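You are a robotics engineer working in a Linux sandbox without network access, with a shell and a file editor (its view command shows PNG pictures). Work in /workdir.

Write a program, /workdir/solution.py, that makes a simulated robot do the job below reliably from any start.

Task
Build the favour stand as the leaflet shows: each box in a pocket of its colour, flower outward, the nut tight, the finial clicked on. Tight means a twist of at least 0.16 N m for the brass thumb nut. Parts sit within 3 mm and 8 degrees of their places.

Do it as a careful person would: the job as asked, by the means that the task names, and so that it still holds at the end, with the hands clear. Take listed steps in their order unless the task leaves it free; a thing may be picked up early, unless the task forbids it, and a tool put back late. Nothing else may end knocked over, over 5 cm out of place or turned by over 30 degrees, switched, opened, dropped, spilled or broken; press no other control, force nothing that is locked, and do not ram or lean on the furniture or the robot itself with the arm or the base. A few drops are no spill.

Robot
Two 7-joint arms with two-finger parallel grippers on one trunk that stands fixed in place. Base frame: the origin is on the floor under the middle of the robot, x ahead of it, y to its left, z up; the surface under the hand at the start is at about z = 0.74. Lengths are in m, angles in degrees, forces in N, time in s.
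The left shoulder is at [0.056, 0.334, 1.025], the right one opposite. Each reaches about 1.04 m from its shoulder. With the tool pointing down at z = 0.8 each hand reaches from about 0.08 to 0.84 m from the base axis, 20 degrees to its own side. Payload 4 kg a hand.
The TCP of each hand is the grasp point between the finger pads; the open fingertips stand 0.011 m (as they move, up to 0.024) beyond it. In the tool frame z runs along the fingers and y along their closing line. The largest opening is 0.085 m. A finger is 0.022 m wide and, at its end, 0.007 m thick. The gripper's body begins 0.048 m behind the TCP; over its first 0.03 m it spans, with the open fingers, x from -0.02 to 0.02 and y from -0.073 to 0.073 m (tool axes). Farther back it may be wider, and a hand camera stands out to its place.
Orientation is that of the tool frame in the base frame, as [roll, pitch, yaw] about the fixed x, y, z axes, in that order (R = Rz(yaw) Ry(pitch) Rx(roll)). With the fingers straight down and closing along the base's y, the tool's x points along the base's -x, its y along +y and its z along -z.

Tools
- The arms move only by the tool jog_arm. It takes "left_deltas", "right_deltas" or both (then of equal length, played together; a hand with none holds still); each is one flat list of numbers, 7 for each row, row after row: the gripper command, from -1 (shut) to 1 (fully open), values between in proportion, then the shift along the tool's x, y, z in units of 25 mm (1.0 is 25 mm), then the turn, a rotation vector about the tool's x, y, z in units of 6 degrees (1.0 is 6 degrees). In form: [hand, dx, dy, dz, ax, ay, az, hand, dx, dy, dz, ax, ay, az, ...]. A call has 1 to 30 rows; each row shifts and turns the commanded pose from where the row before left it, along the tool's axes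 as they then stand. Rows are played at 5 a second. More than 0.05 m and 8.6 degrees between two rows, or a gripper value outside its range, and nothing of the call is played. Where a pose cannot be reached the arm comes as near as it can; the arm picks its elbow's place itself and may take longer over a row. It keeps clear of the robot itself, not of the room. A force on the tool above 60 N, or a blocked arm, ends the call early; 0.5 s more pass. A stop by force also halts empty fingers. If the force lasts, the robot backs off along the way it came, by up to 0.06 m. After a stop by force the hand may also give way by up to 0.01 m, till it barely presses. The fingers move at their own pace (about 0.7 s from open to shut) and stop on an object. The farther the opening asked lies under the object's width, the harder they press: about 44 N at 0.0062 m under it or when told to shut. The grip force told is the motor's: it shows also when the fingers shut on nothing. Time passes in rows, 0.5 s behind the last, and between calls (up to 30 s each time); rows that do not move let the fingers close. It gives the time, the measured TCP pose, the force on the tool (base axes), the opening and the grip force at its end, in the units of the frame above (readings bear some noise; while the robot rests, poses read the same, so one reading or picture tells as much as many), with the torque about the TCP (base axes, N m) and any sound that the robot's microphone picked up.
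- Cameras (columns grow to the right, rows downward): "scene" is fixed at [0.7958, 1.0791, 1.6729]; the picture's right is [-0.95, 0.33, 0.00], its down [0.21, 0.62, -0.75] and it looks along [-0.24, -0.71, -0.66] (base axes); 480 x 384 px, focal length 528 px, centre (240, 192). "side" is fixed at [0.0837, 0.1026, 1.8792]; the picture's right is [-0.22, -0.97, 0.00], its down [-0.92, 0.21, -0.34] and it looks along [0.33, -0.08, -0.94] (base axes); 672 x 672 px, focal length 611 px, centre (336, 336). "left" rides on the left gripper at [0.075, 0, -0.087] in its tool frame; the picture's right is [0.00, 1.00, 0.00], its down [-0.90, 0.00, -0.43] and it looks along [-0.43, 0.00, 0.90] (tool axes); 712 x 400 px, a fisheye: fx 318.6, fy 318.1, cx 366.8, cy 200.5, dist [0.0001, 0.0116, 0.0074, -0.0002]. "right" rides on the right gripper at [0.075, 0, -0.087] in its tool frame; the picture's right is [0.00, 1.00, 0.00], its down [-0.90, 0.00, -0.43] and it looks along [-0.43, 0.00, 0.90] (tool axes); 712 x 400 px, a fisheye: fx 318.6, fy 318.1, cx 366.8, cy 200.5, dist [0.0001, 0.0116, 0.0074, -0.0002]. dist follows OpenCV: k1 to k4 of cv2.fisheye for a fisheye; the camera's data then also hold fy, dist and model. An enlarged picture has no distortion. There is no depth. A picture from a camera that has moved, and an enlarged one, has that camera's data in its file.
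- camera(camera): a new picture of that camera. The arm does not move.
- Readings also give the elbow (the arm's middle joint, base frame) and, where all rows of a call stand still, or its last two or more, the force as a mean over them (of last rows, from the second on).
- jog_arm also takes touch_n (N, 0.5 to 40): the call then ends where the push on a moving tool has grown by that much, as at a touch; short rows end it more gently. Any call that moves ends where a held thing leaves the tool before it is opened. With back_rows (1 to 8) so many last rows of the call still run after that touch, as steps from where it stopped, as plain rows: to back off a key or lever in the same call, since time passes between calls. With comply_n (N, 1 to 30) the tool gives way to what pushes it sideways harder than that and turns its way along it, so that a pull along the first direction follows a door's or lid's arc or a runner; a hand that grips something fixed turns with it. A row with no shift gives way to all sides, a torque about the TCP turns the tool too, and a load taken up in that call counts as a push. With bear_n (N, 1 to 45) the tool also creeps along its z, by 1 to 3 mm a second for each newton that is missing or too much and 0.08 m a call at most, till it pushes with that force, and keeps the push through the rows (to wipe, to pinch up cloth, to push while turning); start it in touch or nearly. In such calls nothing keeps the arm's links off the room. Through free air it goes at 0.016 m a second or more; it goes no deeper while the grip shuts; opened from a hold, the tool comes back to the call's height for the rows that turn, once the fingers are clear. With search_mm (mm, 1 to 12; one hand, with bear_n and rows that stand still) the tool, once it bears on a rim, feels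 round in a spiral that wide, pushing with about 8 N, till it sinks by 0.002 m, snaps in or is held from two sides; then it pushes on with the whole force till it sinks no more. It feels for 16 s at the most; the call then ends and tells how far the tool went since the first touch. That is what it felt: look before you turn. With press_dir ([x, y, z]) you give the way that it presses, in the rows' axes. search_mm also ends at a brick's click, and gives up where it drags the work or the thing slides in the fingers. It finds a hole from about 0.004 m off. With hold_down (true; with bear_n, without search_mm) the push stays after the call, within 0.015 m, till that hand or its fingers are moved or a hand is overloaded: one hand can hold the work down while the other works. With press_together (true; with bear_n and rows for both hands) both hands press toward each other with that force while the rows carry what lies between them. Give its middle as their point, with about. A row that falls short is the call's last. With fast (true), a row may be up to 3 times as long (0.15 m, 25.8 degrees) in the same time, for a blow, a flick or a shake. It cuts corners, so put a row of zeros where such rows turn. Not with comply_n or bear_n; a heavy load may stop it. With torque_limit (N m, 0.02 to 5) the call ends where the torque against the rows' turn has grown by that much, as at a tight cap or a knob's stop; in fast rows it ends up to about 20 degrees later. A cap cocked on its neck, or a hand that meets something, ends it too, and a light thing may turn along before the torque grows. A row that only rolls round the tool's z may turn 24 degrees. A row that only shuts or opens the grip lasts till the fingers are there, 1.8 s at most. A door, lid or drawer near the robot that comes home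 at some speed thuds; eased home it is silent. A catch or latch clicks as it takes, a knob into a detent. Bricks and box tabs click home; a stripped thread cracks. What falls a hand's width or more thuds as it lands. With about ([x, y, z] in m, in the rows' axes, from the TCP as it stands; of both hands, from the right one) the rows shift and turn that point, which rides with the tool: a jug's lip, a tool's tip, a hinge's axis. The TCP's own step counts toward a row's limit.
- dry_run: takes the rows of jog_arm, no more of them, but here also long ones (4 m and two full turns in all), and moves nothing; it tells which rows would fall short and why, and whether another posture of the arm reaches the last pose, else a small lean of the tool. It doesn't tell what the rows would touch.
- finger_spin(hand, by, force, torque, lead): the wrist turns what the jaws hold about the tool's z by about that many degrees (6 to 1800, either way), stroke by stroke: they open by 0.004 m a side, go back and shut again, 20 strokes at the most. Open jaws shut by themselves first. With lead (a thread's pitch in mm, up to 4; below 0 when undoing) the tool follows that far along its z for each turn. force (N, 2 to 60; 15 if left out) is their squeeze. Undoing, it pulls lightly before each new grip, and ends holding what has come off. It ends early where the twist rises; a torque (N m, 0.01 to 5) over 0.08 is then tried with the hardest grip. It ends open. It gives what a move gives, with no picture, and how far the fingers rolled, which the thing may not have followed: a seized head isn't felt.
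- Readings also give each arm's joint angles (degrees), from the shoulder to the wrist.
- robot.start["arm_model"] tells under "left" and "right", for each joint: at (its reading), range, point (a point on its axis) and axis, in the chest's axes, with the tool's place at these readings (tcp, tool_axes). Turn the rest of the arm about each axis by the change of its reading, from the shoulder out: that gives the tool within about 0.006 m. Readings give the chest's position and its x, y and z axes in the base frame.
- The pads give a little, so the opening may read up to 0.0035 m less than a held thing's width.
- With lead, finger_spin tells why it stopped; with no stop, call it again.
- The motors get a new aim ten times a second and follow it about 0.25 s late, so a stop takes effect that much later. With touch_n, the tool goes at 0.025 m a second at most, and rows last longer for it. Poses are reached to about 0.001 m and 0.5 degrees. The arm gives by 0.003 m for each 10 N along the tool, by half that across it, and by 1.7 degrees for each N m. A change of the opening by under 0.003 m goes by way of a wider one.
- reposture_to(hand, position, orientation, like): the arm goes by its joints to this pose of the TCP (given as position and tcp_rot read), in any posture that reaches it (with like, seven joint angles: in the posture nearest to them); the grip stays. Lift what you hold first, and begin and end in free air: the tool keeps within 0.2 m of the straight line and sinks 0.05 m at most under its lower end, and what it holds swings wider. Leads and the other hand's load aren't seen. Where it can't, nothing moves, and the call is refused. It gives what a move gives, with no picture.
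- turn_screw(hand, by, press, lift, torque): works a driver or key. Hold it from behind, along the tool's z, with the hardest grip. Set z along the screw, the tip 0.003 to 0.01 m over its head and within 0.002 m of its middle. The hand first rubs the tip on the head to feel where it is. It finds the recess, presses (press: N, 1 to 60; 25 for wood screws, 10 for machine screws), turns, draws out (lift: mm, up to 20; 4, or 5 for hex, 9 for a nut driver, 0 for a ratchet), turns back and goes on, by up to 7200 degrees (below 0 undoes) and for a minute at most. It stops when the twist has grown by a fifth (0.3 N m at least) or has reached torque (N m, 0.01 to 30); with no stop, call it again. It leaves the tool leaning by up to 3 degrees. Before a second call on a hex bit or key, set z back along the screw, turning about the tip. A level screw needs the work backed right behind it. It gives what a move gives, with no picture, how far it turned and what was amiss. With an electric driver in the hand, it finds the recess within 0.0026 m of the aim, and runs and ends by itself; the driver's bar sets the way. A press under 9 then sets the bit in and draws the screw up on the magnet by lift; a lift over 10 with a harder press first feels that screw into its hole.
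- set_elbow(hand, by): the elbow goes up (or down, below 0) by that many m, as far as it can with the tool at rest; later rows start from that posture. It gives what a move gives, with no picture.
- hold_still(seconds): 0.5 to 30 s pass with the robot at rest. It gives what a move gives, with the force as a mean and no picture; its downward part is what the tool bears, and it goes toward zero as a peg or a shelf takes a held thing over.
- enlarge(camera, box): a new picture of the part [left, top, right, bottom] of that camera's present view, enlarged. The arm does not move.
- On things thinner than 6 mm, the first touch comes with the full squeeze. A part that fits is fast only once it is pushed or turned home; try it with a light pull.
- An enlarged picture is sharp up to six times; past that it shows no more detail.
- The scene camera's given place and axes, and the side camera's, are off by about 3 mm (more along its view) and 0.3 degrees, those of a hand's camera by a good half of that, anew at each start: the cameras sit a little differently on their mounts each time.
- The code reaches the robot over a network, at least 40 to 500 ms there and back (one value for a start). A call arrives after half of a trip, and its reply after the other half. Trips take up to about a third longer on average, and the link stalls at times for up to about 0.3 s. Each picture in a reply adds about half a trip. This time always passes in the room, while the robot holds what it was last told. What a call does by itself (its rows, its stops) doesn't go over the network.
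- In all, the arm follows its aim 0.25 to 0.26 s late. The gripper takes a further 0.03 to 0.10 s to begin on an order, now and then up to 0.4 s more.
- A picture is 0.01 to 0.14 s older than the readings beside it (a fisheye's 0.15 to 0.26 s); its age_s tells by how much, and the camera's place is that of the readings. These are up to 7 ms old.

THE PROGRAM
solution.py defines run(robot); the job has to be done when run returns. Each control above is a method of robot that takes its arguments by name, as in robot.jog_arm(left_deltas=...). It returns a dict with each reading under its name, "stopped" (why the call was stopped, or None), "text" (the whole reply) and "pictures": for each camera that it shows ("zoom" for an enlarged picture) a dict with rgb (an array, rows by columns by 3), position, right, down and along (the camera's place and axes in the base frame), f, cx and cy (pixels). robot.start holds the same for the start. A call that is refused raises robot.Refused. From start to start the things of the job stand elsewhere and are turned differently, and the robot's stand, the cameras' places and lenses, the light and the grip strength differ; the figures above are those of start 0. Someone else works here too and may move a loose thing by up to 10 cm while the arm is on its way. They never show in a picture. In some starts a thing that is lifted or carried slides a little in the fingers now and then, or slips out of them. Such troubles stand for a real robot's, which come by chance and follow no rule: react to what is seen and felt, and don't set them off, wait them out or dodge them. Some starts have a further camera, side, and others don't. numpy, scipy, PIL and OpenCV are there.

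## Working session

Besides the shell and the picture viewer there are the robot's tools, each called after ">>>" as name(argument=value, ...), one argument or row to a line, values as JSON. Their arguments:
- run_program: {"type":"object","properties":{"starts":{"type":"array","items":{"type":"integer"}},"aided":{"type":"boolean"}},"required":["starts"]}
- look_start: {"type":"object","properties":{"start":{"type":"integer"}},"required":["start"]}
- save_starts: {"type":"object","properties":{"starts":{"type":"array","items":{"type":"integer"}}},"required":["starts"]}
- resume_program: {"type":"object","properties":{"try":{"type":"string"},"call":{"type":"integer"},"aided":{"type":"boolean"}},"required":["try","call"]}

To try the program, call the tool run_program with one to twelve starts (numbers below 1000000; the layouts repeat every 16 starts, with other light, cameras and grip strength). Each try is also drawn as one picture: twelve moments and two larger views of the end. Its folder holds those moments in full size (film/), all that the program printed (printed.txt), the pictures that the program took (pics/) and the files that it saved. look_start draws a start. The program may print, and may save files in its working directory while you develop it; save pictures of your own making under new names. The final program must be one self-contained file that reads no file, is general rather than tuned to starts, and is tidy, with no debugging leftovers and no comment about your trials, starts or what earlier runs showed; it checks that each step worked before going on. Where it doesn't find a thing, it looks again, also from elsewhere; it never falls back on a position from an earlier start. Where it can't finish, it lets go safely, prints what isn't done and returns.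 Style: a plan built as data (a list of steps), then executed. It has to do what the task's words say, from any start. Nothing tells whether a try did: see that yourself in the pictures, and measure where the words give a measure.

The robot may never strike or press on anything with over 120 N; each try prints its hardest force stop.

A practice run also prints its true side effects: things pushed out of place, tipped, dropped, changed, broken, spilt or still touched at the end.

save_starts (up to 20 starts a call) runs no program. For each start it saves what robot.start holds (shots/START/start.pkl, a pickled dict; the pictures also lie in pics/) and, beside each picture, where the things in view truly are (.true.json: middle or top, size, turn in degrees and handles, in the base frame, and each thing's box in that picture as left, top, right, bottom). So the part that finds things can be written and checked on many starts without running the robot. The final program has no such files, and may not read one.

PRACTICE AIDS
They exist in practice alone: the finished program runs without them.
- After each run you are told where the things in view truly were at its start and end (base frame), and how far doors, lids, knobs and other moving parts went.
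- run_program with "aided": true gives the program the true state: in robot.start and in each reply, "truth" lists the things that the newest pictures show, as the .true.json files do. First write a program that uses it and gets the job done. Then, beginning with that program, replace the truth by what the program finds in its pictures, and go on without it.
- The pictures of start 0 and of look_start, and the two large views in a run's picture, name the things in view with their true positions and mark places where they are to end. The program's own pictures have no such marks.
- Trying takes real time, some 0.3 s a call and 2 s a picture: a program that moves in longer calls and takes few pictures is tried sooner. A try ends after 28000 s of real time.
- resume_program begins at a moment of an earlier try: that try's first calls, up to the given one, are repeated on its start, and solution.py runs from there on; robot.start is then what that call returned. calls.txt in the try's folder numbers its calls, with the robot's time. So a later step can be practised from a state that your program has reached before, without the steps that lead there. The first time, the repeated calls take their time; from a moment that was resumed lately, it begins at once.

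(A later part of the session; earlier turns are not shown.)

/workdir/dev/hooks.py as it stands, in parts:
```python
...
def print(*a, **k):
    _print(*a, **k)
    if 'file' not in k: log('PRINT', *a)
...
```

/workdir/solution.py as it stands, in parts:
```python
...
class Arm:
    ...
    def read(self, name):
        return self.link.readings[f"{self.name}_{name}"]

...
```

>>> run_program(
  starts=[4007,4002,4005,4008],
)

```text
start 4007: the program ran to its end; ended at 1330 s after 629 calls; force stops 0; side effects: none; picture: runs/047_start4007/film.png
truly, at the start (base frame, m): favour stand base middle [0.465, -0.06, 0.838], turned -90.0 degrees; upper tier middle [0.51, -0.33, 0.761], turned -90.0 degrees; long pillar middle [0.382, -0.258, 0.785], turned 123.0 degrees; short collar middle [0.634, -0.512, 0.755], turned -120.0 degrees; small blue favour box middle [0.486, 0.429, 0.763], turned 100.0 degrees; small mint favour box middle [0.683, -0.117, 0.763], turned -171.0 degrees; small blue favour box middle [0.456, 0.326, 0.771], turned 86.0 degrees; small mint favour box middle [0.346, 0.428, 0.763], turned 143.0 degrees; small blue favour box middle [0.621, 0.135, 0.768], turned -31.0 degrees; small mint favour box middle [0.546, 0.353, 0.771], turned 55.0 degrees; small blue favour box middle [0.292, -0.089, 0.771], turned 122.0 degrees; small mint favour box middle [0.363, 0.158, 0.771], turned -42.0 degrees; small pink favour box middle [0.557, 0.235, 0.771], turned -44.0 degrees; small pink favour box middle [0.382, -0.583, 0.763], turned 110.0 degrees; small pink favour box middle [0.267, -0.202, 0.768], turned 54.0 degrees; small pink favour box middle [0.394, -0.41, 0.771], turned 94.0 degrees
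truly, at the end (base frame, m): favour stand base middle [0.465, -0.06, 0.838], turned -91.0 degrees; upper tier middle [0.464, -0.06, 0.85], turned -91.0 degrees; long pillar middle [0.465, -0.061, 0.799], turned 132.0 degrees; short collar middle [0.465, -0.06, 0.883], turned -76.0 degrees; small blue favour box middle [0.464, -0.163, 0.785], turned -1.0 degrees; small mint favour box middle [0.537, -0.134, 0.785], turned 44.0 degrees; small blue favour box middle [0.467, 0.042, 0.785], turned 179.0 degrees; small mint favour box middle [0.392, 0.013, 0.785], turned -136.0 degrees; small blue favour box middle [0.361, -0.059, 0.785], turned -91.0 degrees; small mint favour box middle [0.539, 0.012, 0.785], turned 134.0 degrees; small blue favour box middle [0.568, -0.062, 0.785], turned 89.0 degrees; small mint favour box middle [0.391, -0.131, 0.785], turned -46.0 degrees; small pink favour box middle [0.463, -0.116, 0.866], turned -1.0 degrees; small pink favour box middle [0.465, -0.004, 0.866], turned 179.0 degrees; small pink favour box middle [0.409, -0.059, 0.866], turned -91.0 degrees; small pink favour box middle [0.521, -0.062, 0.866], turned 89.0 degrees
The nut holds a twist of 0.26 N m.
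The favour stand is built.

start 4002: the program ran to its end; ended at 1140 s after 451 calls; force stops 0; side effects: none; picture: runs/047_start4002/film.png
truly, at the start (base frame, m): favour stand base middle [0.465, 0.04, 0.838], turned -90.0 degrees; upper tier middle [0.621, -0.242, 0.76], turned 158.0 degrees; long pillar middle [0.337, -0.329, 0.785], turned 166.0 degrees; short collar middle [0.434, -0.38, 0.768], turned -155.0 degrees; small blue favour box middle [0.426, 0.354, 0.771], turned 67.0 degrees; small mint favour box middle [0.41, 0.522, 0.763], turned 160.0 degrees; small blue favour box middle [0.596, 0.522, 0.763], turned 76.0 degrees; small mint favour box middle [0.321, 0.385, 0.771], turned -10.0 degrees; small blue favour box middle [0.563, 0.445, 0.771], turned 49.0 degrees; small mint favour box middle [0.335, 0.479, 0.771], turned -43.0 degrees; small blue favour box middle [0.529, 0.298, 0.771], turned 91.0 degrees; small mint favour box middle [0.264, 0.275, 0.768], turned 130.0 degrees; small pink favour box middle [0.275, -0.01, 0.769], turned 154.0 degrees; small pink favour box middle [0.647, -0.079, 0.763], turned -2.0 degrees; small pink favour box middle [0.497, -0.462, 0.763], turned 146.0 degrees; small pink favour box middle [0.351, -0.169, 0.771], turned -68.0 degrees
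truly, at the end (base frame, m): favour stand base middle [0.465, 0.04, 0.838], turned -90.0 degrees; upper tier middle [0.465, 0.04, 0.85], turned 90.0 degrees; long pillar middle [0.464, 0.04, 0.799], turned 167.0 degrees; short collar middle [0.465, 0.04, 0.883], turned -158.0 degrees; small blue favour box middle [0.464, 0.143, 0.785], turned 180.0 degrees; small mint favour box middle [0.392, 0.113, 0.785], turned -135.0 degrees; small blue favour box middle [0.569, 0.04, 0.785], turned 90.0 degrees; small mint favour box middle [0.538, -0.032, 0.785], turned 45.0 degrees; small blue favour box middle [0.362, 0.041, 0.785], turned -90.0 degrees; small mint favour box middle [0.392, -0.033, 0.785], turned -45.0 degrees; small blue favour box middle [0.465, -0.063, 0.785], turned 0.0 degrees; small mint favour box middle [0.537, 0.114, 0.785], turned 135.0 degrees; small pink favour box middle [0.409, 0.04, 0.866], turned -89.0 degrees; small pink favour box middle [0.466, -0.016, 0.866], turned 0.0 degrees; small pink favour box middle [0.466, 0.096, 0.866], turned -180.0 degrees; small pink favour box middle [0.521, 0.041, 0.866], turned 90.0 degrees
Looking again: the blue box has left the fingers.
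Looking again: the blue box has left the fingers.
The nut holds a twist of 0.48 N m.
The favour stand is built.

start 4005: the program ran to its end; ended at 1006 s after 433 calls; force stops 0; side effects: none; picture: runs/047_start4005/film.png
truly, at the start (base frame, m): favour stand base middle [0.65, 0.043, 0.838], turned 15.0 degrees; upper tier middle [0.61, -0.23, 0.761], turned -90.0 degrees; long pillar middle [0.743, -0.313, 0.777], turned -104.0 degrees; short collar middle [0.615, -0.376, 0.768], turned -2.0 degrees; small blue favour box middle [0.68, 0.487, 0.77], turned 42.0 degrees; small mint favour box middle [0.622, 0.273, 0.771], turned -113.0 degrees; small blue favour box middle [0.763, 0.276, 0.763], turned 170.0 degrees; small mint favour box middle [0.371, 0.184, 0.767], turned -89.0 degrees; small blue favour box middle [0.522, 0.495, 0.768], turned 105.0 degrees; small mint favour box middle [0.367, 0.425, 0.767], turned 95.0 degrees; small blue favour box middle [0.611, 0.395, 0.771], turned -113.0 degrees; small mint favour box middle [0.7, 0.373, 0.771], turned -117.0 degrees; small pink favour box middle [0.392, -0.01, 0.771], turned -84.0 degrees; small pink favour box middle [0.497, -0.361, 0.771], turned 64.0 degrees; small pink favour box middle [0.436, -0.145, 0.771], turned 19.0 degrees; small pink favour box middle [0.362, -0.229, 0.767], turned -99.0 degrees
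truly, at the end (base frame, m): favour stand base middle [0.65, 0.043, 0.838], turned 15.0 degrees; upper tier middle [0.65, 0.044, 0.85], turned -76.0 degrees; long pillar middle [0.651, 0.043, 0.799], turned -71.0 degrees; short collar middle [0.65, 0.043, 0.883], turned 41.0 degrees; small blue favour box middle [0.623, 0.142, 0.785], turned -165.0 degrees; small mint favour box middle [0.562, 0.095, 0.785], turned -120.0 degrees; small blue favour box middle [0.551, 0.016, 0.785], turned -75.0 degrees; small mint favour box middle [0.739, -0.008, 0.785], turned 59.0 degrees; small blue favour box middle [0.749, 0.069, 0.785], turned 104.0 degrees; small mint favour box middle [0.701, 0.132, 0.785], turned 150.0 degrees; small blue favour box middle [0.676, -0.056, 0.785], turned 14.0 degrees; small mint favour box middle [0.597, -0.046, 0.785], turned -30.0 degrees; small pink favour box middle [0.636, 0.097, 0.866], turned -166.0 degrees; small pink favour box middle [0.664, -0.011, 0.866], turned 15.0 degrees; small pink favour box middle [0.704, 0.058, 0.866], turned 104.0 degrees; small pink favour box middle [0.596, 0.03, 0.866], turned -76.0 degrees
The nut holds a twist of 0.46 N m.
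Looking again: the pink box did not go in.
The favour stand is built.

start 4008: the program ran to its end; ended at 1100 s after 455 calls; force stops 0; side effects: none; picture: runs/047_start4008/film.png
truly, at the start (base frame, m): favour stand base middle [0.657, -0.096, 0.838], turned 85.0 degrees; upper tier middle [0.593, -0.369, 0.761], turned -90.0 degrees; long pillar middle [0.383, -0.608, 0.777], turned 42.0 degrees; short collar middle [0.434, -0.488, 0.768], turned 20.0 degrees; small blue favour box middle [0.651, 0.103, 0.771], turned -144.0 degrees; small mint favour box middle [0.597, 0.212, 0.771], turned -177.0 degrees; small blue favour box middle [0.712, 0.255, 0.77], turned -118.0 degrees; small mint favour box middle [0.39, 0.003, 0.771], turned 145.0 degrees; small blue favour box middle [0.569, 0.32, 0.771], turned -70.0 degrees; small mint favour box middle [0.585, 0.396, 0.763], turned -105.0 degrees; small blue favour box middle [0.492, 0.149, 0.771], turned -39.0 degrees; small mint favour box middle [0.403, 0.2, 0.771], turned -21.0 degrees; small pink favour box middle [0.376, -0.08, 0.769], turned 105.0 degrees; small pink favour box middle [0.802, -0.468, 0.763], turned -110.0 degrees; small pink favour box middle [0.64, -0.541, 0.771], turned -100.0 degrees; small pink favour box middle [0.486, -0.573, 0.767], turned -147.0 degrees
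truly, at the end (base frame, m): favour stand base middle [0.657, -0.096, 0.838], turned 85.0 degrees; upper tier middle [0.657, -0.095, 0.85], turned -95.0 degrees; long pillar middle [0.657, -0.096, 0.799], turned 105.0 degrees; short collar middle [0.657, -0.095, 0.883], turned 44.0 degrees; small blue favour box middle [0.555, -0.087, 0.785], turned -95.0 degrees; small mint favour box middle [0.592, -0.016, 0.785], turned -140.0 degrees; small blue favour box middle [0.667, 0.007, 0.785], turned 175.0 degrees; small mint favour box middle [0.736, -0.03, 0.785], turned 130.0 degrees; small blue favour box middle [0.647, -0.198, 0.785], turned -5.0 degrees; small mint favour box middle [0.578, -0.162, 0.785], turned -50.0 degrees; small blue favour box middle [0.76, -0.104, 0.785], turned 85.0 degrees; small mint favour box middle [0.724, -0.175, 0.785], turned 40.0 degrees; small pink favour box middle [0.653, -0.151, 0.866], turned -4.0 degrees; small pink favour box middle [0.601, -0.09, 0.866], turned -95.0 degrees; small pink favour box middle [0.712, -0.1, 0.866], turned 85.0 degrees; small pink favour box middle [0.662, -0.04, 0.866], turned 175.0 degrees
Looking again: the mint box did not go in.
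The nut holds a twist of 0.37 N m.
The favour stand is built.
```

```bash
cd /workdir && cp -r src tmp/src_047 && cp solution.py tmp/final_047.py && cat dev/ends.py && dev/py dev/ends.py 047_start4007 047_start4002 047_start4005 047_start4008
```

```text
"""ends.py RUN... -> tmp/m.png: per run the finial zoom and three views of the finished stand"""
import sys, glob, json, os, numpy as np, cv2
def load(f):
    d=json.load(open(f[:-4]+'.json')); d['im']=cv2.imread(f); return d
def proj(d,P):
    R=np.array([d['right'],d['down'],d['along']]); L=(P-d['position'])@R.T
    if d.get('model')=='fisheye':
        r=np.hypot(L[...,0],L[...,1])+1e-9; th=np.arctan2(r,L[...,2]); s=th*np.polyval([*d['dist'][::-1],1],th**2)/r
    else: s=1/L[...,2]
    return L[...,:2]*s[...,None]*[d['f'],d.get('fy',d['f'])]+[d['cx']-.5,d['cy']-.5]
def crop(d,c,half,n):
    a=c-d['position']; a/=np.linalg.norm(a); r=np.cross(a,[0,0,1]); r/=np.linalg.norm(r); dn=np.cross(a,r)
    u=np.linspace(-half,half,n); P=c+u[None,:,None]*r+u[:,None,None]*dn
    return cv2.remap(d['im'],proj(d,P).astype(np.float32),None,cv2.INTER_CUBIC)
rows=[]; N=250
for run in sys.argv[1:]:
    fs=sorted(glob.glob(f'runs/{run}/pics/*.png'),key=lambda f:int(os.path.basename(f).split('_')[0]))
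    z=load([f for f in fs if 'zoom' in f][-1]); h,w=z['im'].shape[:2]
    ray=np.array(z['along'])+np.array(z['right'])*(w/2-z['cx'])/z['f']+np.array(z['down'])*(h/2-z['cy'])/z['f']
    c=np.array(z['position'])+ray*(0.935-z['position'][2])/ray[2]
    last=[load(f) for f in fs[-12:]]; c[2]=0.83
    good=[d for d in last if d.get('model')=='fisheye' and np.all(abs(proj(d,c)-[356,200])<[230,130])]
    az=lambda d:np.arctan2(*(np.array(d['position'])-c)[1::-1])
    pick=[max(good,key=lambda d:np.cos(az(d)-t)-4*abs(np.linalg.norm(d['position']-c)-0.42)) for t in (-1.3,3.14,1.3)]
    nut=[f for f in fs if 'zoom' in f]
    calls=[l.split() for l in open(f'runs/{run}/calls.txt')]
    spin=max(i for i,l in enumerate(calls) if 'finger_spin' in l)
    k=sum('enlarge' in l for l in calls[:spin])
    tiles=[cv2.resize(cv2.imread(nut[k]),(N,N),interpolation=cv2.INTER_AREA),cv2.resize(z['im'],(N,N),interpolation=cv2.INTER_AREA)]+[crop(d,c,0.145,N) for d in pick]
    cv2.putText(tiles[0],run[-5:].lstrip('t'),(4,18),0,0.6,(0,255,255),2)
    rows.append(np.hstack(tiles))
cv2.imwrite('tmp/m.png',np.vstack(rows))
```

View /workdir/tmp/m.png

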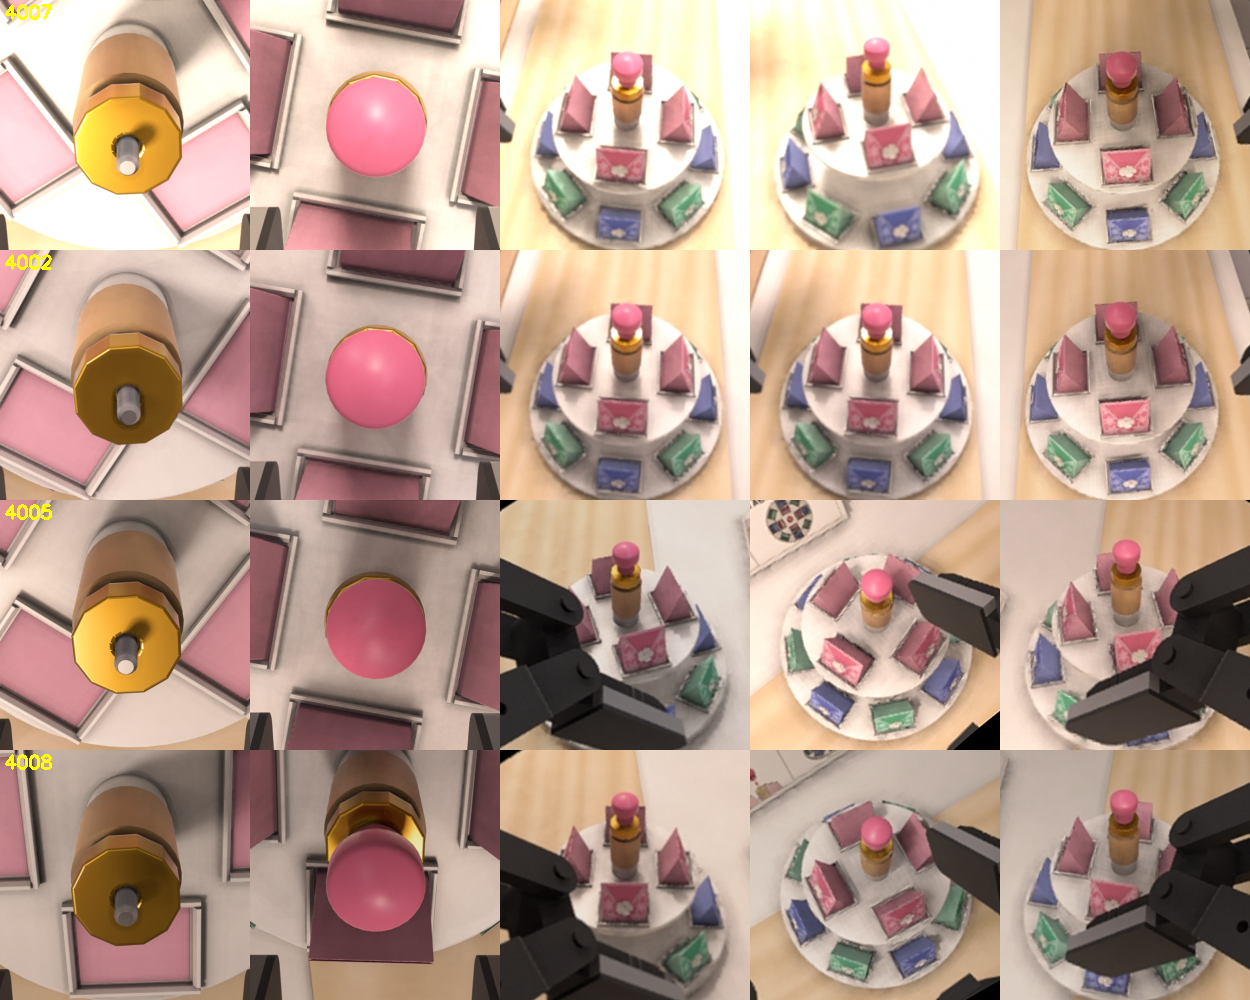

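```bash
cd /workdir && cat src/60_job.py | head -c 29000
```

```text
# ---------------------------------------------------------------------------- the job

# Where the parts of a kind go: their poses on the parent part; how far above them they first meet
# what they fit into; from how far above they are brought down; and how far above they may be let go.
Seating = namedtuple("Seating", "kind parent seats mouth rise slack")

# Survey poses of the left hand: offset from the board's middle, height, and forward tilt.
SURVEY = [((-0.05, 0.44), 1.05, 5), ((0.11, 0.42), 1.05, 25), ((0.1, 0.27), 1.07, 45),
          ((0.04, 0.08), 1.07, 50), ((-0.03, 0.16), 1.05, 10)]
OTHER_VIEWS = [(0.05, 0.07), (-0.06, -0.07), (0.06, -0.05), (-0.04, 0.08), (0.1, 0)]  # shifts of these


def looking_down(x, y, z, tilt):
    return shift(x, y, z) @ turn("z", 180) @ DOWN @ turn("y", tilt)


def furniture(board):
    """The table and what stands round it, placed by the board."""
    far, high = 2.0, (0.5, 2.0)
    around = [block((-far, far), (-far, far), (0.5, TABLE_TOP)),
              block(*np.outer(BOARD_HALF + 0.004, (-1, 1)), (0.7, BOARD_TOP)),
              block((-far, far), (-far, -0.68), high),
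              block((0.59, far), (-far, far), high),
              block((-0.1, far), (0.7, far), (0.5, 0.95)),
              block((0.32, far), (0.34, far), (1.05, 2.0)),
              block((0.32, far), (-far, -0.34), (1.05, 2.0))]
    return [solid.at(frame(board)) for solid in around]


def leaflet_solid(pose):
    """The room that the leaflet and its prop take up."""
    height = 0.27
    side = [(-0.01, 0), (0.2, 0), (LEAFLET_LEAN * height - 0.01, height), (0.2, height)]
    return Solid([(x, y, TABLE_TOP + z) for x, z in side for y in (-0.235, 0.235)]).at(pose)


def misfit(thing, seat):
    """How far a thing is from a seat, in metres and in degrees."""
    kind, poses = thing.kind, [thing.pose @ flip for flip in thing.kind.flips]
    if kind.is_round:
        tilt = min(angle(pose[:3, 2], seat[:3, 2]) for pose in poses)
    else:
        tilt = min(norm(rotation_between(thing.pose @ yaw, seat)) for yaw in kind.turns)
    return norm(thing.middle - apply(seat, kind.middle)), tilt


def is_seated(thing, seat, leeway=1.0):
    distance, tilt = misfit(thing, seat)
    if not isinstance(thing.kind, Box):  # the rod centres it
        return distance < 0.005 and tilt < 7
    return distance < 0.003 * leeway and tilt < 7 * leeway


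def laid(pick, rest):
    """The pose in which a picked part lies with its middle over the origin; with no rest, as it lay."""
    kind = pick.thing.kind
    attitudes = [pick.thing.pose @ pick.symmetry] if rest is None else [rest @ yaw for yaw in yaws(180)]
    attitude = min(attitudes, key=lambda attitude: (attitude @ pick.grasp.pose)[2, 2])
    lowest = apply(attitude, kind.skin)[:, 2].min()
    return frame(-np.append(apply(attitude, kind.middle)[:2], lowest)) @ attitude


def is_astray(thing, base):
    """Whether a loose thing has come to lie on the stand."""
    return norm((thing.middle - base.middle)[:2]) < 0.15


class Job:
    def __init__(self, robot):
        self.link = Link(robot)
        self.arms = [Arm(self.link, "left"), Arm(self.link, "right")]
        self.trunk = [block((-0.1, 0.17), (-0.48, 0.48), (0.5, 0.747)),
                      block((0.02, 0.1), (-0.04, 0.04), (0.7, 2.0))]
        self.trunk += [lathe((0.05, 0.7), (0.05, 1.06), count=8).at(frame(arm.shoulder * [1, 1, 0]))
                       for arm in self.arms]
        # Till the room has been seen, the hands stay high and near.
        self.room = [block((-2, 2), (-2, 2), (0.5, 0.94)), block((0.7, 2), (-2, 2), (0.5, 2)),
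                     block((-2, 2), (-2, -0.58), (0.5, 2))]
        self.board, self.things, self.parking_room = None, [], {}
        self.up_to_date, self.twist = False, 0.0
        self.other_views = itertools.cycle(OTHER_VIEWS)
        self.attempts = Counter()  # with each arm and grasp, since a part last went in
        self.doubted = []  # the places where a close look did not bear out the survey

    # -- what is where

    def built(self, kind=None):
        return [thing for thing in self.things if thing.built and kind in (None, thing.kind)]

    def loose(self, kind=None):
        return [thing for thing in self.things if not thing.built and kind in (None, thing.kind)]

    @property
    def progress(self):
        return len(self.built()) + (self.twist >= TIGHT)

    def others(self, *things):
        return [thing for thing in self.things if thing not in things]

    def obstacles(self, arm, *ignored):
        """All that an arm has to keep clear of, with the other arm parked."""
        things = [solid for thing in self.others(arm.load, *ignored) for solid in thing.solids]
        return self.room + self.trunk + things + self.parking_room[self.other(arm).name]

    def other(self, arm):
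        return self.arms[arm is self.arms[0]]

    def free_seats(self, seating):
        seats = [self.built(seating.parent)[0].pose @ seat for seat in seating.seats]
        return [seat for seat in seats
                if all(misfit(thing, seat)[0] > 0.02 for thing in self.built(seating.kind))]

    # -- getting about

    def travel(self, arm, way, solids=None):
        if solids is None:
            self.park(self.other(arm))
            solids = self.obstacles(arm)
        goal = arm.exact(way.joints, way.pose)
        for stop in route(arm, goal, solids)[:-1]:
            arm.swing(stop)
        arm.swing(goal, way.pose)

    def visit(self, arm, pose):
        """Takes a hand to a pose, if it can get there."""
        way = reach(arm, [pose], arm.width, self.obstacles(arm))
        if way:
            self.travel(arm, way)
        return way

    def park(self, arm):
        if not arm.parked:
            solids = self.room + self.trunk + self.other(arm).solids
            solids += [solid for thing in self.others(arm.load) for solid in thing.solids]
            pose = looking_down(0.36, 0.36 * arm.side, 1.07, 25)
            self.travel(arm, reach(arm, [pose], arm.width, self.room), solids)
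            arm.parked, arm.home, self.parking_room[arm.name] = True, [arm.joints], arm.solids

    # -- looking

    def snapshot(self, arm, *zoom):
        view = arm.look(*zoom)
        view.screen += arm.load.solids if arm.load else []
        return view

    def first_look(self):
        """Parks the hands, and learns the cameras' white and where the table stands."""
        views = []
        for arm in sorted(self.arms, key=lambda arm: -abs(arm.pose[1, 3])):
            self.park(arm)
            own = [arm.first_view, arm.look()]
            balance_white(own)
            views += own
        self.board = find_board(views)
        self.room = furniture(self.board) + [block((self.board[0] + 0.26, 2), (-2, 2), (0.5, 1.02))]

    def sweep(self, offset):
        """Wide views of the whole table from both hands."""
        views = []
        for arm in sorted(self.arms, key=lambda arm: arm.parked):
            for (x, y), z, tilt in SURVEY:
                x, y = self.board[:2] + offset + [x, y * arm.side]
                if self.visit(arm, looking_down(x, y, z, tilt)):
                    if not arm.load and arm.opening < OPEN:
                        arm.grip(OPEN)
                    views.append(self.snapshot(arm))
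            self.park(arm)
            views.append(self.snapshot(arm))
        return views

    def circle_stand(self, arm):
        """Close views of the stand, with the camera on different sides of it."""
        centre, views = self.built(BASE)[0].pose[:3, 3], []
        x, y = (centre - arm.shoulder)[:2]
        lean = turn("z", np.degrees(np.arctan2(y, x))) @ turn("y", -np.clip(100 * np.hypot(x, y) - 50, 0, 25))
        for roll in (260, 180, 100):
            pose = frame(centre + [0, 0, 0.035]) @ lean @ turn("z", roll) @ DOWN @ shift(z=-0.235)
            if self.visit(arm, pose):
                views.append(self.snapshot(arm, centre + [0, 0, 0.02], 0.14))
        return views

    def fit_stand(self, parts, views, play, reaches=COARSE):
        """Fits parts of the stand as one body that slides on the board."""
        return fit(parts, views, self.others(*parts), parts[0].pose,
                   (play, play, 1e-5), (0.001, 0.001, 1000 * play), reaches)

    def find_stand(self, views):
        """Finds the base, and moves along with it what has been built on it."""
        stand = self.built()
        result = stand and self.fit_stand(stand, views, 0.003)
        if result and result.support > 0.65:
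            self.move_stand(result.motion)
        elif not (base := find_plate(BASE, views, [], [BOARD_TOP])):
            return False
        elif stand:
            pose = min((base.pose @ yaw for yaw in BASE.turns),
                       key=lambda pose: norm(rotation_between(pose, stand[0].pose)))
            pose[2, 3] = stand[0].pose[2, 3]
            self.move_stand(pose @ inv(stand[0].pose))
            self.move_stand(self.fit_stand(stand, views, 0.005).motion)
        else:
            base.built, base.pose[2, 3], self.things = True, BOARD_TOP, [base]
            calibrate(base, views + [view for arm in self.arms[::-1] for view in self.circle_stand(arm)])
        if self.built(TIER):
            self.follow_stand(views, TIER)
        return True

    def move_stand(self, motion, but=()):
        """Moves what has been built, unless that is by no more than the pictures may err."""
        base = self.built(BASE)[0].pose
        if norm((motion @ base - base)[:3, 3]) > 0.0025 or norm(rotation_between(motion @ base, base)) > 1.5:
            for thing in self.others(*but):
                thing.pose = motion @ thing.pose if thing.built else thing.pose

    def survey(self):
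        """Finds everything anew, looking from other places while something is missing."""
        if self.up_to_date:
            return
        if self.board is None:
            self.first_look()
        views, held = [], [arm.load for arm in self.arms if arm.load]
        for offset in itertools.chain([(0, 0)], itertools.islice(self.other_views, 2)):
            views = views[-12:] + self.sweep(offset)
            if not self.things:
                for arm in self.arms:
                    balance_white([view for view in views if view.camera is arm.camera])
                self.board = find_board(views)
                self.room = furniture(self.board) + [leaflet_solid(find_leaflet(views, self.board))]
            if self.find_stand(views):
                self.things = self.built() + held + find_parts(views, self.built() + held, self.board)
                if gone := [thing for thing in self.built() if self.is_gone(thing, views)]:
                    self.things = self.others(*gone) + find_parts(views, self.others(*gone), self.board)
                self.up_to_date = True
                if len(self.things) == sum(KIT.values()):
                    return
        if not self.up_to_date:
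            raise Surprise("the base was not found")

    def is_gone(self, thing, views):
        if isinstance(thing.kind, Plate) or thing.built and isinstance(thing.kind, Tube):  # the rod keeps it
            return False
        share = colour_share(thing, views, self.others(thing))
        return share is not None and share < 0.2

    def follow_stand(self, views, parent=BASE):
        """Checks on the stand and follows it if it has shifted a little; the tier has play on the rod."""
        parts = self.built(TIER) + self.built(PINK) if parent is TIER else self.built()
        result = self.fit_stand(parts, views, 0.002, COARSE[1:])
        if result.count < 24:
            return
        if result.support < 0.5:
            raise Surprise("the stand is not where it was")
        if parent is BASE:
            return self.move_stand(result.motion)
        for thing in parts:
            thing.pose = result.motion @ thing.pose
        self.move_stand(shift(*(parts[0].pose - self.built(BASE)[0].pose)[:2, 3]), but=parts)

    def doubt(self, thing, firmly=False):
        """Calls for a new survey; a mild doubt passes once that has found the thing in its place again."""
        if firmly or all(norm(thing.middle - place) > 0.006 for place in self.doubted):
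            self.doubted.append(thing.middle)
            raise Surprise(f"the {thing.kind.name} is not where it was")

    def check_neighbours(self, thing, view):
        for other in self.loose():
            if other is not thing and norm(other.middle - thing.middle) < 0.2 and self.is_gone(other, [view]):
                self.doubt(other)

    def check_load(self, arm):
        """Measures how the part sits in the fingers; gives False if it is not made out."""
        thing = arm.load
        view = arm.look(thing.middle, thing.kind.radius + 0.012)
        seen, agreed = find_in_hand(thing, arm.pose, view, self.others(thing))
        if agreed > 0.5:
            thing.pose, arm.hold = seen.pose, inv(arm.pose) @ seen.pose
        return agreed > 0.5

    def lookout(self, arm, way):
        """A stop next to the end of a way, at which the load is not seen against its own colour."""
        kind, eye, solids = arm.load.kind, arm.camera.mount[:3, 3], self.obstacles(arm)
        edges = np.vstack([group.points for group in kind.edges(apply(inv(arm.hold), eye))])
        beyond, alike = 4 * apply(arm.hold, edges) - 3 * eye, backdrops(kind, self.others(arm.load))

        def cost(offset):
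            pose = frame(offset) @ way.pose
            blurred = sum(solid.hides(apply(pose, eye), apply(pose, beyond), 0.003) for solid in alike)
            return np.mean(blurred > 0) + 2.5 * norm(offset)

        offsets = np.vstack([np.zeros(3), circle(0.035, 0.01, 8), circle(0.07, 0.02, 8)])
        for offset in itertools.takewhile(np.any, sorted(offsets, key=cost)):
            poses = np.array([frame(share * offset) @ way.pose for share in (1, 0.5, 0)])
            stop = reach(arm, poses, arm.width, solids, way.joints)
            if (stop and abs(stop.joints - way.joints).max() < 25
                    and gaps(placed(poses[:2], arm.skin), solids).min() > 0.008):
                return stop
        return way

    # -- choosing

    def picks(self, thing, grasps, *ignored):
        found = []
        for arm in self.arms:
            obstacles = self.obstacles(arm, thing, *ignored)
            for grasp in grasps:
                failures = max(self.attempts[arm, id(grasp)] - 1, 0)
                if failures < 2 and (pick := plan_pick(arm, thing, grasp, obstacles)):
                    found.append(pick._replace(cost=pick.cost + 5 * failures + 10 * arm.camera.dazzled))
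        return found

    def endings(self, seating, seat, *ignored):
        """For each arm and grasp that can bring a part to the seat, what that costs."""
        kind, costs = seating.kind, {}
        for arm in self.arms:
            obstacles = self.obstacles(arm, *ignored)
            for grasp in kind.grasps:
                place = plan_place(arm, inv(grasp.pose), grasp.width,
                                   [seat @ yaw for yaw in kind.turns], seating.rise, obstacles)
                if place:
                    costs[arm, id(grasp)] = place.cost + 2 * arm.parked
        return costs

    def free_spots(self, thing):
        """Places on the board with room round them, the handiest first."""
        half = BOARD_HALF - (0.086 if thing.kind is TIER else 0.045)
        spots = grid(np.linspace(-half[0], half[0], 7), np.linspace(-half[1], half[1], 21), BOARD_TOP)
        spots = spots.reshape(-1, 3) + self.board
        solids = [solid for other in self.others(thing) for solid in other.solids]
        room = gaps(spots[:, None] + [0, 0, 0.008], solids, 0.2).min(1) - thing.kind.radius
        cost = norm(spots[:, :2] - [0.42, 0], axis=1) + 4 * (0.06 - room).clip(min=0)
        return [spots[index] for index in np.argsort(cost) if room[index] > 0.02]

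    def plan_relay(self, thing, picks, takers=()):
        """A pick, and a place on the board from which one of the takers (arm, grasp) can take over.

        Failing that, a place where the thing at least lies in a better way or has more room.
        """
        kind, fallback = thing.kind, None
        obstacles = {arm: self.obstacles(arm, thing) for arm in self.arms}
        picks, spots = sorted(picks, key=lambda pick: pick.cost)[:8], self.free_spots(thing)[:12]
        for rest in kind.rests + [None]:
            for spot in spots:
                options = []
                for pick, yaw in itertools.product(picks, yaws(30)):
                    target = frame(spot) @ yaw @ laid(pick, rest)
                    place = plan_lay(pick.arm, inv(pick.grasp.pose), pick.grasp.width, target, obstacles[pick.arm])
                    if place:
                        options.append((pick.cost + place.cost, pick, target))
                for _, pick, target in sorted(options, key=itemgetter(0))[:24]:
                    fallback = fallback or (pick, target)
                    if not takers or any(plan_pick(arm, Thing(kind, target), grasp, obstacles[arm])
                                         for arm, grasp in takers):
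                        return pick, target
            if fallback:
                break
        return fallback

    def rough_relay(self, thing):
        """A relay with a rough grasp, after which a better grasp gets at the thing."""
        picks = self.picks(thing, thing.kind.rough_grasps)
        better = [grasp for grasp in thing.kind.grasps + thing.kind.rough_grasps
                  if all(grasp.cost < pick.grasp.cost for pick in picks)]
        return self.plan_relay(thing, picks, list(itertools.product(self.arms, better)))

    def any_picks(self, thing, *ignored):
        return self.picks(thing, thing.kind.grasps, *ignored) or self.picks(thing, thing.kind.rough_grasps, *ignored)

    def make_room(self, place, is_enough, but=None):
        """A relay for a loose thing that is in the way at a place.

        is_enough tells whether there would be room without the things that it is given.
        """
        def distance(thing):
            return min(solid.distance(place) for solid in thing.solids)

        near = sorted((thing for thing in self.loose() if thing is not but and distance(thing) < 0.15), key=distance)
        groups = itertools.chain(([thing] for thing in near), (near[:count] for count in range(2, len(near) + 1)))
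        for thing in itertools.chain.from_iterable(group for group in groups if is_enough(*group)):
            if relay := self.plan_relay(thing, self.any_picks(thing)):
                return relay
        return None

    def choose(self, seating):
        """The next pick for a seating, with either its seat or a place on the board."""
        kind, things, seats = seating.kind, self.loose(seating.kind), self.free_seats(seating)
        if not things:
            raise Surprise(f"no {kind.name} was found")
        picks = {thing: self.picks(thing, kind.grasps) for thing in things}
        astray = [thing for thing in things if is_astray(thing, self.built(BASE)[0])]
        direct, wanted = [], {}
        for seat in seats:
            endings = self.endings(seating, seat, *astray)
            wanted.update(endings)
            options = [(pick.cost + endings[pick.arm, id(pick.grasp)], pick, seat)
                       for thing in astray or things for pick in picks[thing]
                       if (pick.arm, id(pick.grasp)) in endings]
            if options:
                direct.append(min(options, key=itemgetter(0)))
        if direct:  # the hardest seat first, while there is still a choice of parts
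            _, pick, seat = max(direct, key=itemgetter(0))
            return pick, seat, True
        things.sort(key=lambda thing: min([pick.cost for pick in picks[thing]] + [np.inf]))
        if wanted:
            takers = [(arm, grasp) for arm in self.arms for grasp in kind.grasps if (arm, id(grasp)) in wanted]
            takers.sort(key=lambda taker: taker[1].cost + wanted[taker[0], id(taker[1])])
            relays = itertools.chain(
                (self.plan_relay(thing, picks[thing], takers[:4]) for thing in things),
                map(self.rough_relay, things),
                (self.make_room(thing.middle, partial(self.any_picks, thing), but=thing) for thing in things))
        else:
            relays = (self.make_room(seat[:3, 3], partial(self.endings, seating, seat, *astray)) for seat in seats)
        for relay in filter(None, relays):
            return (*relay, False)
        raise Surprise(f"no way was found to bring the {kind.name} to its place")

    # -- handling

    def examine(self, pick):
        """Looks at a part from close by; gives False if that calls for another plan."""
        arm, thing, kind = pick.arm, pick.thing, pick.thing.kind
        self.travel(arm, pick.reach)
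        arm.grip(pick.opening)
        view, others = arm.look(), self.others(thing)
        self.check_neighbours(thing, view)
        if not isinstance(kind, (Box, Plate)):
            view = arm.look(thing.middle, kind.radius + 0.015)
        views = [view if is_astray(thing, self.built(BASE)[0]) else veiled(view, backdrops(kind, others))]
        believed = Thing(kind, thing.pose @ pick.symmetry)
        same = kind is not NUT or face_boss(believed, view, others)
        seen, agreed = refit(believed, views, others, (0.004, 0.004, 0.001), (3, 3, 8))
        if agreed < 0.6:  # the wide search may have caught on what lies behind it
            seen, agreed = max((seen, agreed), refit(believed, views, others, [0.0015] * 3, (1.5, 1.5, 8), FINE),
                               key=itemgetter(1))
        if agreed < 0.6:
            self.doubt(thing, firmly=agreed < 0.4)
        seen = settle(seen, agreed, views, others, self.board)[0]
        if isinstance(kind, Box):
            same = face_flower(seen, [view], others)
        thing.pose, tool = seen.pose, seen.pose @ pick.grasp.pose
        return same and reach(arm, [tool @ BACK_OFF, tool], pick.opening, self.obstacles(arm, thing))

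    def pick_up(self, pick):
        arm, thing, kind = pick.arm, pick.thing, pick.thing.kind
        tool = thing.pose @ pick.grasp.pose
        arm.glide(tool @ shift(z=-0.04))
        if arm.glide(tool, touch_n=5)["stopped"]:
            arm.glide(arm.pose @ BACK_OFF)
            raise Surprise(f"the fingers met something beside the {kind.name}")
        arm.grip(pick.grasp.width - kind.squeeze)
        if not arm.gripping or abs(arm.width - pick.grasp.width) > 0.004:
            arm.grip(pick.opening)
            arm.glide(arm.pose @ BACK_OFF)
            raise Surprise(f"the fingers did not close on the {kind.name} as expected")
        # The pads have centred the part between them.
        error = inv(tool) @ arm.pose
        arm.load, arm.hold = thing, shift(-error[0, 3], 0, -error[2, 3]) @ inv(pick.grasp.pose)
        base = self.built(BASE)[0].pose
        outward, rise = (thing.middle - base[:3, 3]) * [1, 1, 0], 0.06
        if norm(outward) < 0.015:  # it is on the rod
            rise = max(rise, base[2, 3] + STUD_TOP + 0.02 - thing.pose[2, 3])
        elif norm(outward) < kind.radius + 0.02:  # it could catch on what is on the rod
            arm.glide(frame(0.004 * unit(outward) + [0, 0, 0.002]) @ arm.pose)
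        arm.glide(shift(z=rise) @ arm.pose)

    def let_go(self, arm):
        arm.load = None
        arm.grip(arm.width + 0.011)
        arm.glide(arm.pose @ BACK_OFF)

    def set_aside(self, arm, target=None):
        """Sets the load down on the board."""
        thing = arm.load
        place = target is not None and plan_lay(arm, arm.hold, arm.width, target, self.obstacles(arm))
        if not place:
            grasp = Grasp(inv(arm.hold), arm.width, 0)
            relay = self.plan_relay(thing, [Pick(0, arm, thing, np.eye(4), grasp, None, None)])
            place = relay and plan_lay(arm, arm.hold, arm.width, relay[1], self.obstacles(arm))
        if place:
            self.travel(arm, place.reach)
            self.check_load(arm)
        else:
            self.park(arm)
        in_place = place and norm(rotation_between(thing.pose, place.target)) < 25
        self.set_down(arm, shift(z=-0.012) @ place.target @ inv(arm.hold) if in_place else None)

    def set_down(self, arm, goal=None):
        """Lowers the load till it touches, straight down unless there is a goal, and lets go."""
        if goal is None:
            goal = shift(z=TABLE_TOP - 0.003 - apply(arm.pose, arm.skin)[:, 2].min()) @ arm.aim
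        arm.glide(goal, slow=0.018, touch_n=3)
        self.let_go(arm)

    def seat_load(self, arm, seating, seat):
        """Brings the load to a seat and lowers it home; gives False if it would not go."""
        kind, thing, parent = seating.kind, arm.load, self.built(seating.parent)[0]
        place = plan_place(arm, arm.hold, arm.width, [seat @ yaw for yaw in kind.turns],
                           seating.rise, self.obstacles(arm))
        if not place:
            return False
        on_parent, lookout = inv(parent.pose) @ place.target, self.lookout(arm, place.reach)
        self.travel(arm, lookout)
        for attempt in range(3):
            self.follow_stand([arm.look()], seating.parent)
            target = parent.pose @ on_parent
            if not (self.check_load(arm) and norm(rotation_between(thing.pose, target)) < 30
                    and plan_place(arm, arm.hold, arm.width, [target], seating.rise, self.obstacles(arm))):
                return False
            above = shift(z=seating.rise) @ target @ inv(arm.hold)
            arm.glide(above)
            if self.lower(arm, seating, target, insist=attempt > 0):
                return True
            arm.glide(shift(z=(above - arm.pose)[2, 3]) @ arm.pose)
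            arm.glide(lookout.pose)
        return False

    def lower(self, arm, seating, target, insist):
        """Lowers the load, feeling for the way in if it stops short of its seat."""
        def height():
            return arm.load.pose[2, 3] - target[2, 3]

        def is_stopped_above(level, slow):
            return arm.glide(shift(z=level) @ target @ inv(arm.hold), slow=slow, touch_n=4)["stopped"]

        if seating.mouth > 0.015 and is_stopped_above(seating.mouth - 0.006, 0.012):
            arm.feel_in(6)
            if height() > seating.mouth - 0.003 or norm((arm.load.pose - target)[:2, 3]) > 0.007:
                return False
            target = shift(*(arm.load.pose - target)[:2, 3]) @ target
        if seating.kind is FINIAL:
            clicks = self.link.clicks
            is_stopped_above(-0.003, 0.016)
            if self.link.clicks == clicks:
                arm.feel_in(12)
            return self.link.clicks > clicks or self.resists_pull(arm)
        while True:  # a part that rubs on the rod goes on from where the hand has given way
            before = height()
            is_stopped_above(-0.004, 0.014)
            if height() < seating.slack or before - height() < 0.002:
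                break
            target = shift(*(arm.load.pose - target)[:2, 3]) @ target
        if insist and seating.slack <= height() < seating.mouth:
            arm.feel_in(5)
        return height() < seating.slack

    def resists_pull(self, arm):
        step = [*(0.0003 * arm.pose[2, :3]), 0, 0, 0]
        return bool(arm.jog([step] * 20, touch_n=2.5)["stopped"]) and arm.read("contact_force")[2] < -1

    def confirm(self, arm, thing, seating):
        """Looks whether a part that has been let go sits in its seat."""
        kind = thing.kind
        seat = min(self.free_seats(seating), key=lambda seat: misfit(thing, seat)[0])
        view = arm.look() if isinstance(kind, (Box, Plate)) else arm.look(thing.middle, kind.radius + 0.015)
        guess = Thing(kind, shift(*(seat - thing.pose)[:3, 3]) @ thing.pose, built=True)
        play = ((0.002, 0.002, 0.001), (3, 3, 4)) if isinstance(kind, Box) else ((0.0007, 0.0007, 0.001), (1, 1, 4))
        seen, agreed = refit(guess, [view], self.others(thing), *play, COARSE[1:])
        if agreed > 0.5 and is_seated(seen, seat):
            thing.pose, thing.built = seen.pose, True
        elif kind is FINIAL:  # it has been heard or felt to hold
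            thing.built = True
        else:
            raise Surprise(f"the {kind.name} does not sit in its place")

    # -- the steps

    def adopt(self, things, seating, leeway):
        """Counts those of the things as built that lie in a seat as they are; a finial needs its click."""
        for thing in things:
            if thing.kind is seating.kind and thing.kind is not FINIAL:
                thing.built = any(is_seated(thing, seat, leeway) for seat in self.free_seats(seating))
        return any(thing.built for thing in things)

    def put(self, seating):
        """Fills all seats of a seating."""
        for arm in self.arms:
            if arm.load:
                self.set_aside(arm)
        self.adopt(self.loose(), seating, leeway=0.5)
   
```

```bash
cd /workdir && cat src/60_job.py | tail -c +29001; wc -c src/*.py; python -m pyflakes solution.py 2>&1 | head; grep -n -i -E "start [0-9]|trial|debug|earlier|truth|open\(|imwrite|TODO" solution.py
```

```text
     for _ in range(6 * len(seating.seats)):
            if not self.free_seats(seating):
                return
            pick, target, is_seat = self.choose(seating)
            self.attempts[pick.arm, id(pick.grasp)] += 1
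            if not self.examine(pick) or self.adopt([pick.thing], seating, leeway=0.8):
                continue
            self.pick_up(pick)
            if not is_seat:
                self.set_aside(pick.arm, target)
            elif self.seat_load(pick.arm, seating, target):
                self.let_go(pick.arm)
                self.confirm(pick.arm, pick.thing, seating)
                pick.arm.shunned.clear()
                self.attempts.clear()
            else:
                raise Surprise(f"the {seating.kind.name} did not go in")
        if self.free_seats(seating):
            raise Surprise(f"the {seating.kind.name} would not go into its place")

    def tighten(self):
        """Spins the nut down with the fingers, then measures its twist."""
        if self.twist >= TIGHT:
            return
        nut, base, grasp = self.built(NUT)[0], self.built(BASE)[0], NUT.grasps[0]
        height = max(nut.middle[2] - NUT.middle[2] - base.pose[2, 3], NUT_HOME)
        targets = [base.pose @ shift(z=height) @ yaw for yaw in NUT.turns]
        places = [(plan_place(arm, inv(grasp.pose), 0.04, targets, 0.04, self.obstacles(arm, nut)), arm)
                  for arm in self.arms]
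        place, arm = min((pair for pair in places if pair[0]), default=(None, None),
                         key=lambda pair: pair[0].cost + 5 * pair[1].parked)
        if not place:
            raise Surprise("no hand gets at the nut")
        on_base = inv(base.pose) @ place.target
        self.travel(arm, place.reach)
        arm.grip(0.045)
        self.follow_stand([arm.look()], TIER)
        unloaded = arm.torque()
        if arm.glide(base.pose @ on_base @ grasp.pose, touch_n=5)["stopped"]:
            raise Surprise("the fingers met something beside the nut")
        for _ in range(10):
            if arm.act("finger_spin", hand=arm.name, by=1800, lead=1, torque=TIGHT)["stopped"]:
                was_tight = self.twist >= TIGHT  # a weak grip may not get it any firmer
                self.twist = max(self.twist, arm.try_twist(unloaded))
                if was_tight or self.twist >= FIRM or arm.width < grasp.width - 0.004:
                    break
        arm.grip(0.045)
        arm.glide(arm.pose @ BACK_OFF)
        home = base.pose @ shift(z=NUT_HOME)
        seen, agreed = refit(Thing(NUT, home), [arm.look(home[:3, 3], 0.035)], self.others(nut),
                             (0.0005, 0.0005, 0.004), (1, 1, 1))
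        nut.pose = seen.pose
        if agreed < 0.5 or abs(nut.middle[2] - NUT.middle[2] - home[2, 3]) > 0.0045 or self.twist < TIGHT:
            self.twist = 0.0
            raise Surprise("the nut is not down and tight")
        print(f"The nut holds a twist of {self.twist:.2f} N m.")

    def inspect(self):
        """Looks over the finished stand from all sides; this leaves the hands parked."""
        views = self.sweep((0, 0))
        self.find_stand(views)
        for seating in SEATINGS:
            seats = [self.built(seating.parent)[0].pose @ seat for seat in seating.seats]
            for box in self.built(seating.kind):
                box.pose, others = min(seats, key=lambda seat: misfit(box, seat)[0]), self.others(box)
                result = fit([box], views, others, frame(box.middle), [0.001] * 3, [1.5] * 3, FINE)
                box.built = (result.count < 20 or result.support > 0.55) and face_flower(box, views, others)
        for thing in self.built(FINIAL):
            thing.built = not self.is_gone(thing, views)
        if self.loose():
            raise Surprise(f"a {self.loose()[0].kind.name} does not sit in its place")

    def recover(self):
        """Takes the hands up and away from the work after a surprise, and sets down what they hold."""
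        self.up_to_date = False
        for arm in self.arms:
            if not (arm.parked or arm.load):  # what lay between its fingers may be anywhere now
                self.things = [thing for thing in self.things
                               if thing.built or norm(thing.middle - arm.pose[:3, 3]) > 0.06]
                arm.grip(min(arm.width + 0.011, OPEN))
                arm.glide(shift(z=np.clip(0.97 - arm.pose[2, 3], 0, 0.04)) @ arm.pose)
            elif arm.load:
                with suppress(Surprise):
                    self.set_aside(arm)

    def give_up(self):
        """Puts down what is held and takes the hands clear, as far as that can be done."""
        self.recover()
        for arm in self.arms:
            with suppress(Surprise):
                if arm.load:
                    self.set_down(arm)
                self.park(arm)


def in_pockets(kind, plate):
    return Seating(kind, plate, [pose for colour, pose in plate.pockets if colour == kind.colour],
                   mouth=0.006, rise=0.065, slack=0.0025)


def on_rod(kind, height, meets):
    return Seating(kind, BASE, [shift(z=height)], mouth=meets - height, rise=STUD_TOP + 0.02 - height,
                   slack=0.003 if kind is NUT else 0.012)


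SEATINGS = [in_pockets(BLUE, BASE), in_pockets(MINT, BASE), in_pockets(PINK, TIER)]
Step = namedtuple("Step", "words action arguments", defaults=[()])
PLAN = [
    Step("find the base and the parts", Job.survey),
    Step("four blue boxes in the blue pockets", Job.put, [SEATINGS[0]]),
    Step("four mint boxes in the mint pockets", Job.put, [SEATINGS[1]]),
    Step("the long pillar on the rod", Job.put, [on_rod(PILLAR, 0.014, SHOULDER)]),
    Step("the upper tier on the rod", Job.put, [on_rod(TIER, 0.089, SHOULDER)]),
    Step("the short collar on the rod", Job.put, [on_rod(COLLAR, 0.115, SHOULDER)]),
    Step("the nut on the stud", Job.put, [on_rod(NUT, 0.1615, STUD_TOP)]),
    Step("the nut tight", Job.tighten),
    Step("four pink boxes in the pink pockets", Job.put, [SEATINGS[2]]),
    Step("the finial clicked on", Job.put, [on_rod(FINIAL, 0.172, STUD_TOP)]),
    Step("a last look, and the hands clear", Job.inspect),
]
PATIENCE = 6  # so many surprises in a row, with nothing gained between them, end the job


def run(robot):
    """Works through the plan. After a surprise it starts over; steps that are done pass at once."""
    job, done, progress, setbacks = Job(robot), set(), 0, 0
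    while setbacks < PATIENCE:
        try:
            if setbacks:
                job.recover()
            for step in PLAN:
                done.discard(step.words)
                step.action(job, *step.arguments)
                done.add(step.words)
            print("The favour stand is built.")
            return
        except Surprise as surprise:
            print(f"Looking again: {surprise}.")
            setbacks = 1 if job.progress > progress else setbacks + 1
            progress = max(progress, job.progress)
    job.give_up()
    print("Not done: " + "; ".join(step.words for step in PLAN if step.words not in done) + ".")
  4596 src/10_frames.py
 14015 src/20_parts.py
 13368 src/30_vision.py
 17072 src/35_finding.py
 12872 src/40_arm.py
  6038 src/50_planning.py
 36070 src/60_job.py
104031 total
python3.13: No module named pyflakes
```

```bash
cd /workdir && python - <<'E'
import ast,re,collections
s=open('solution.py').read(); t=ast.parse(s)
names=set()
for n in ast.walk(t):
    if isinstance(n,(ast.FunctionDef,ast.ClassDef)): names.add(n.name)
    elif isinstance(n,ast.Name) and isinstance(n.ctx,ast.Store): names.add(n.id)
    elif isinstance(n,ast.Attribute) and isinstance(n.ctx,ast.Store): names.add(n.attr)
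    elif isinstance(n,ast.alias): names.add(n.asname or n.name)
    elif isinstance(n,ast.arg): names.add(n.arg)
c=collections.Counter(re.findall(r'\w+',s))
print([n for n in names if c[n]<2])
E
head -30 solution.py; grep -n "#" solution.py | wc -l
```

```text
[]
"""Builds the favour stand as its leaflet shows.

The hand cameras survey the table, and models of the parts are fitted to the pictures. For each
step of PLAN a planner picks a part, an arm and a grasp that are free of collisions. The part is
looked at before it is gripped, in the hand and once it is seated; whatever turns out otherwise
than expected is looked for and done again.

Lengths are in metres and angles in degrees; a pose is a 4 x 4 matrix in the robot's base frame.
"""
import itertools
from collections import Counter, namedtuple
from contextlib import suppress
from copy import copy
from dataclasses import dataclass
from functools import lru_cache, partial
from operator import itemgetter

import cv2
import numpy as np
from numpy.linalg import inv, norm
from scipy.ndimage import maximum_filter
from scipy.spatial import ConvexHull
from scipy.spatial.transform import Rotation


class Surprise(Exception):
    """Things are not as they were believed to be: look again and retry."""


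# ---------------------------------------------------------------------------- geometry
81
```

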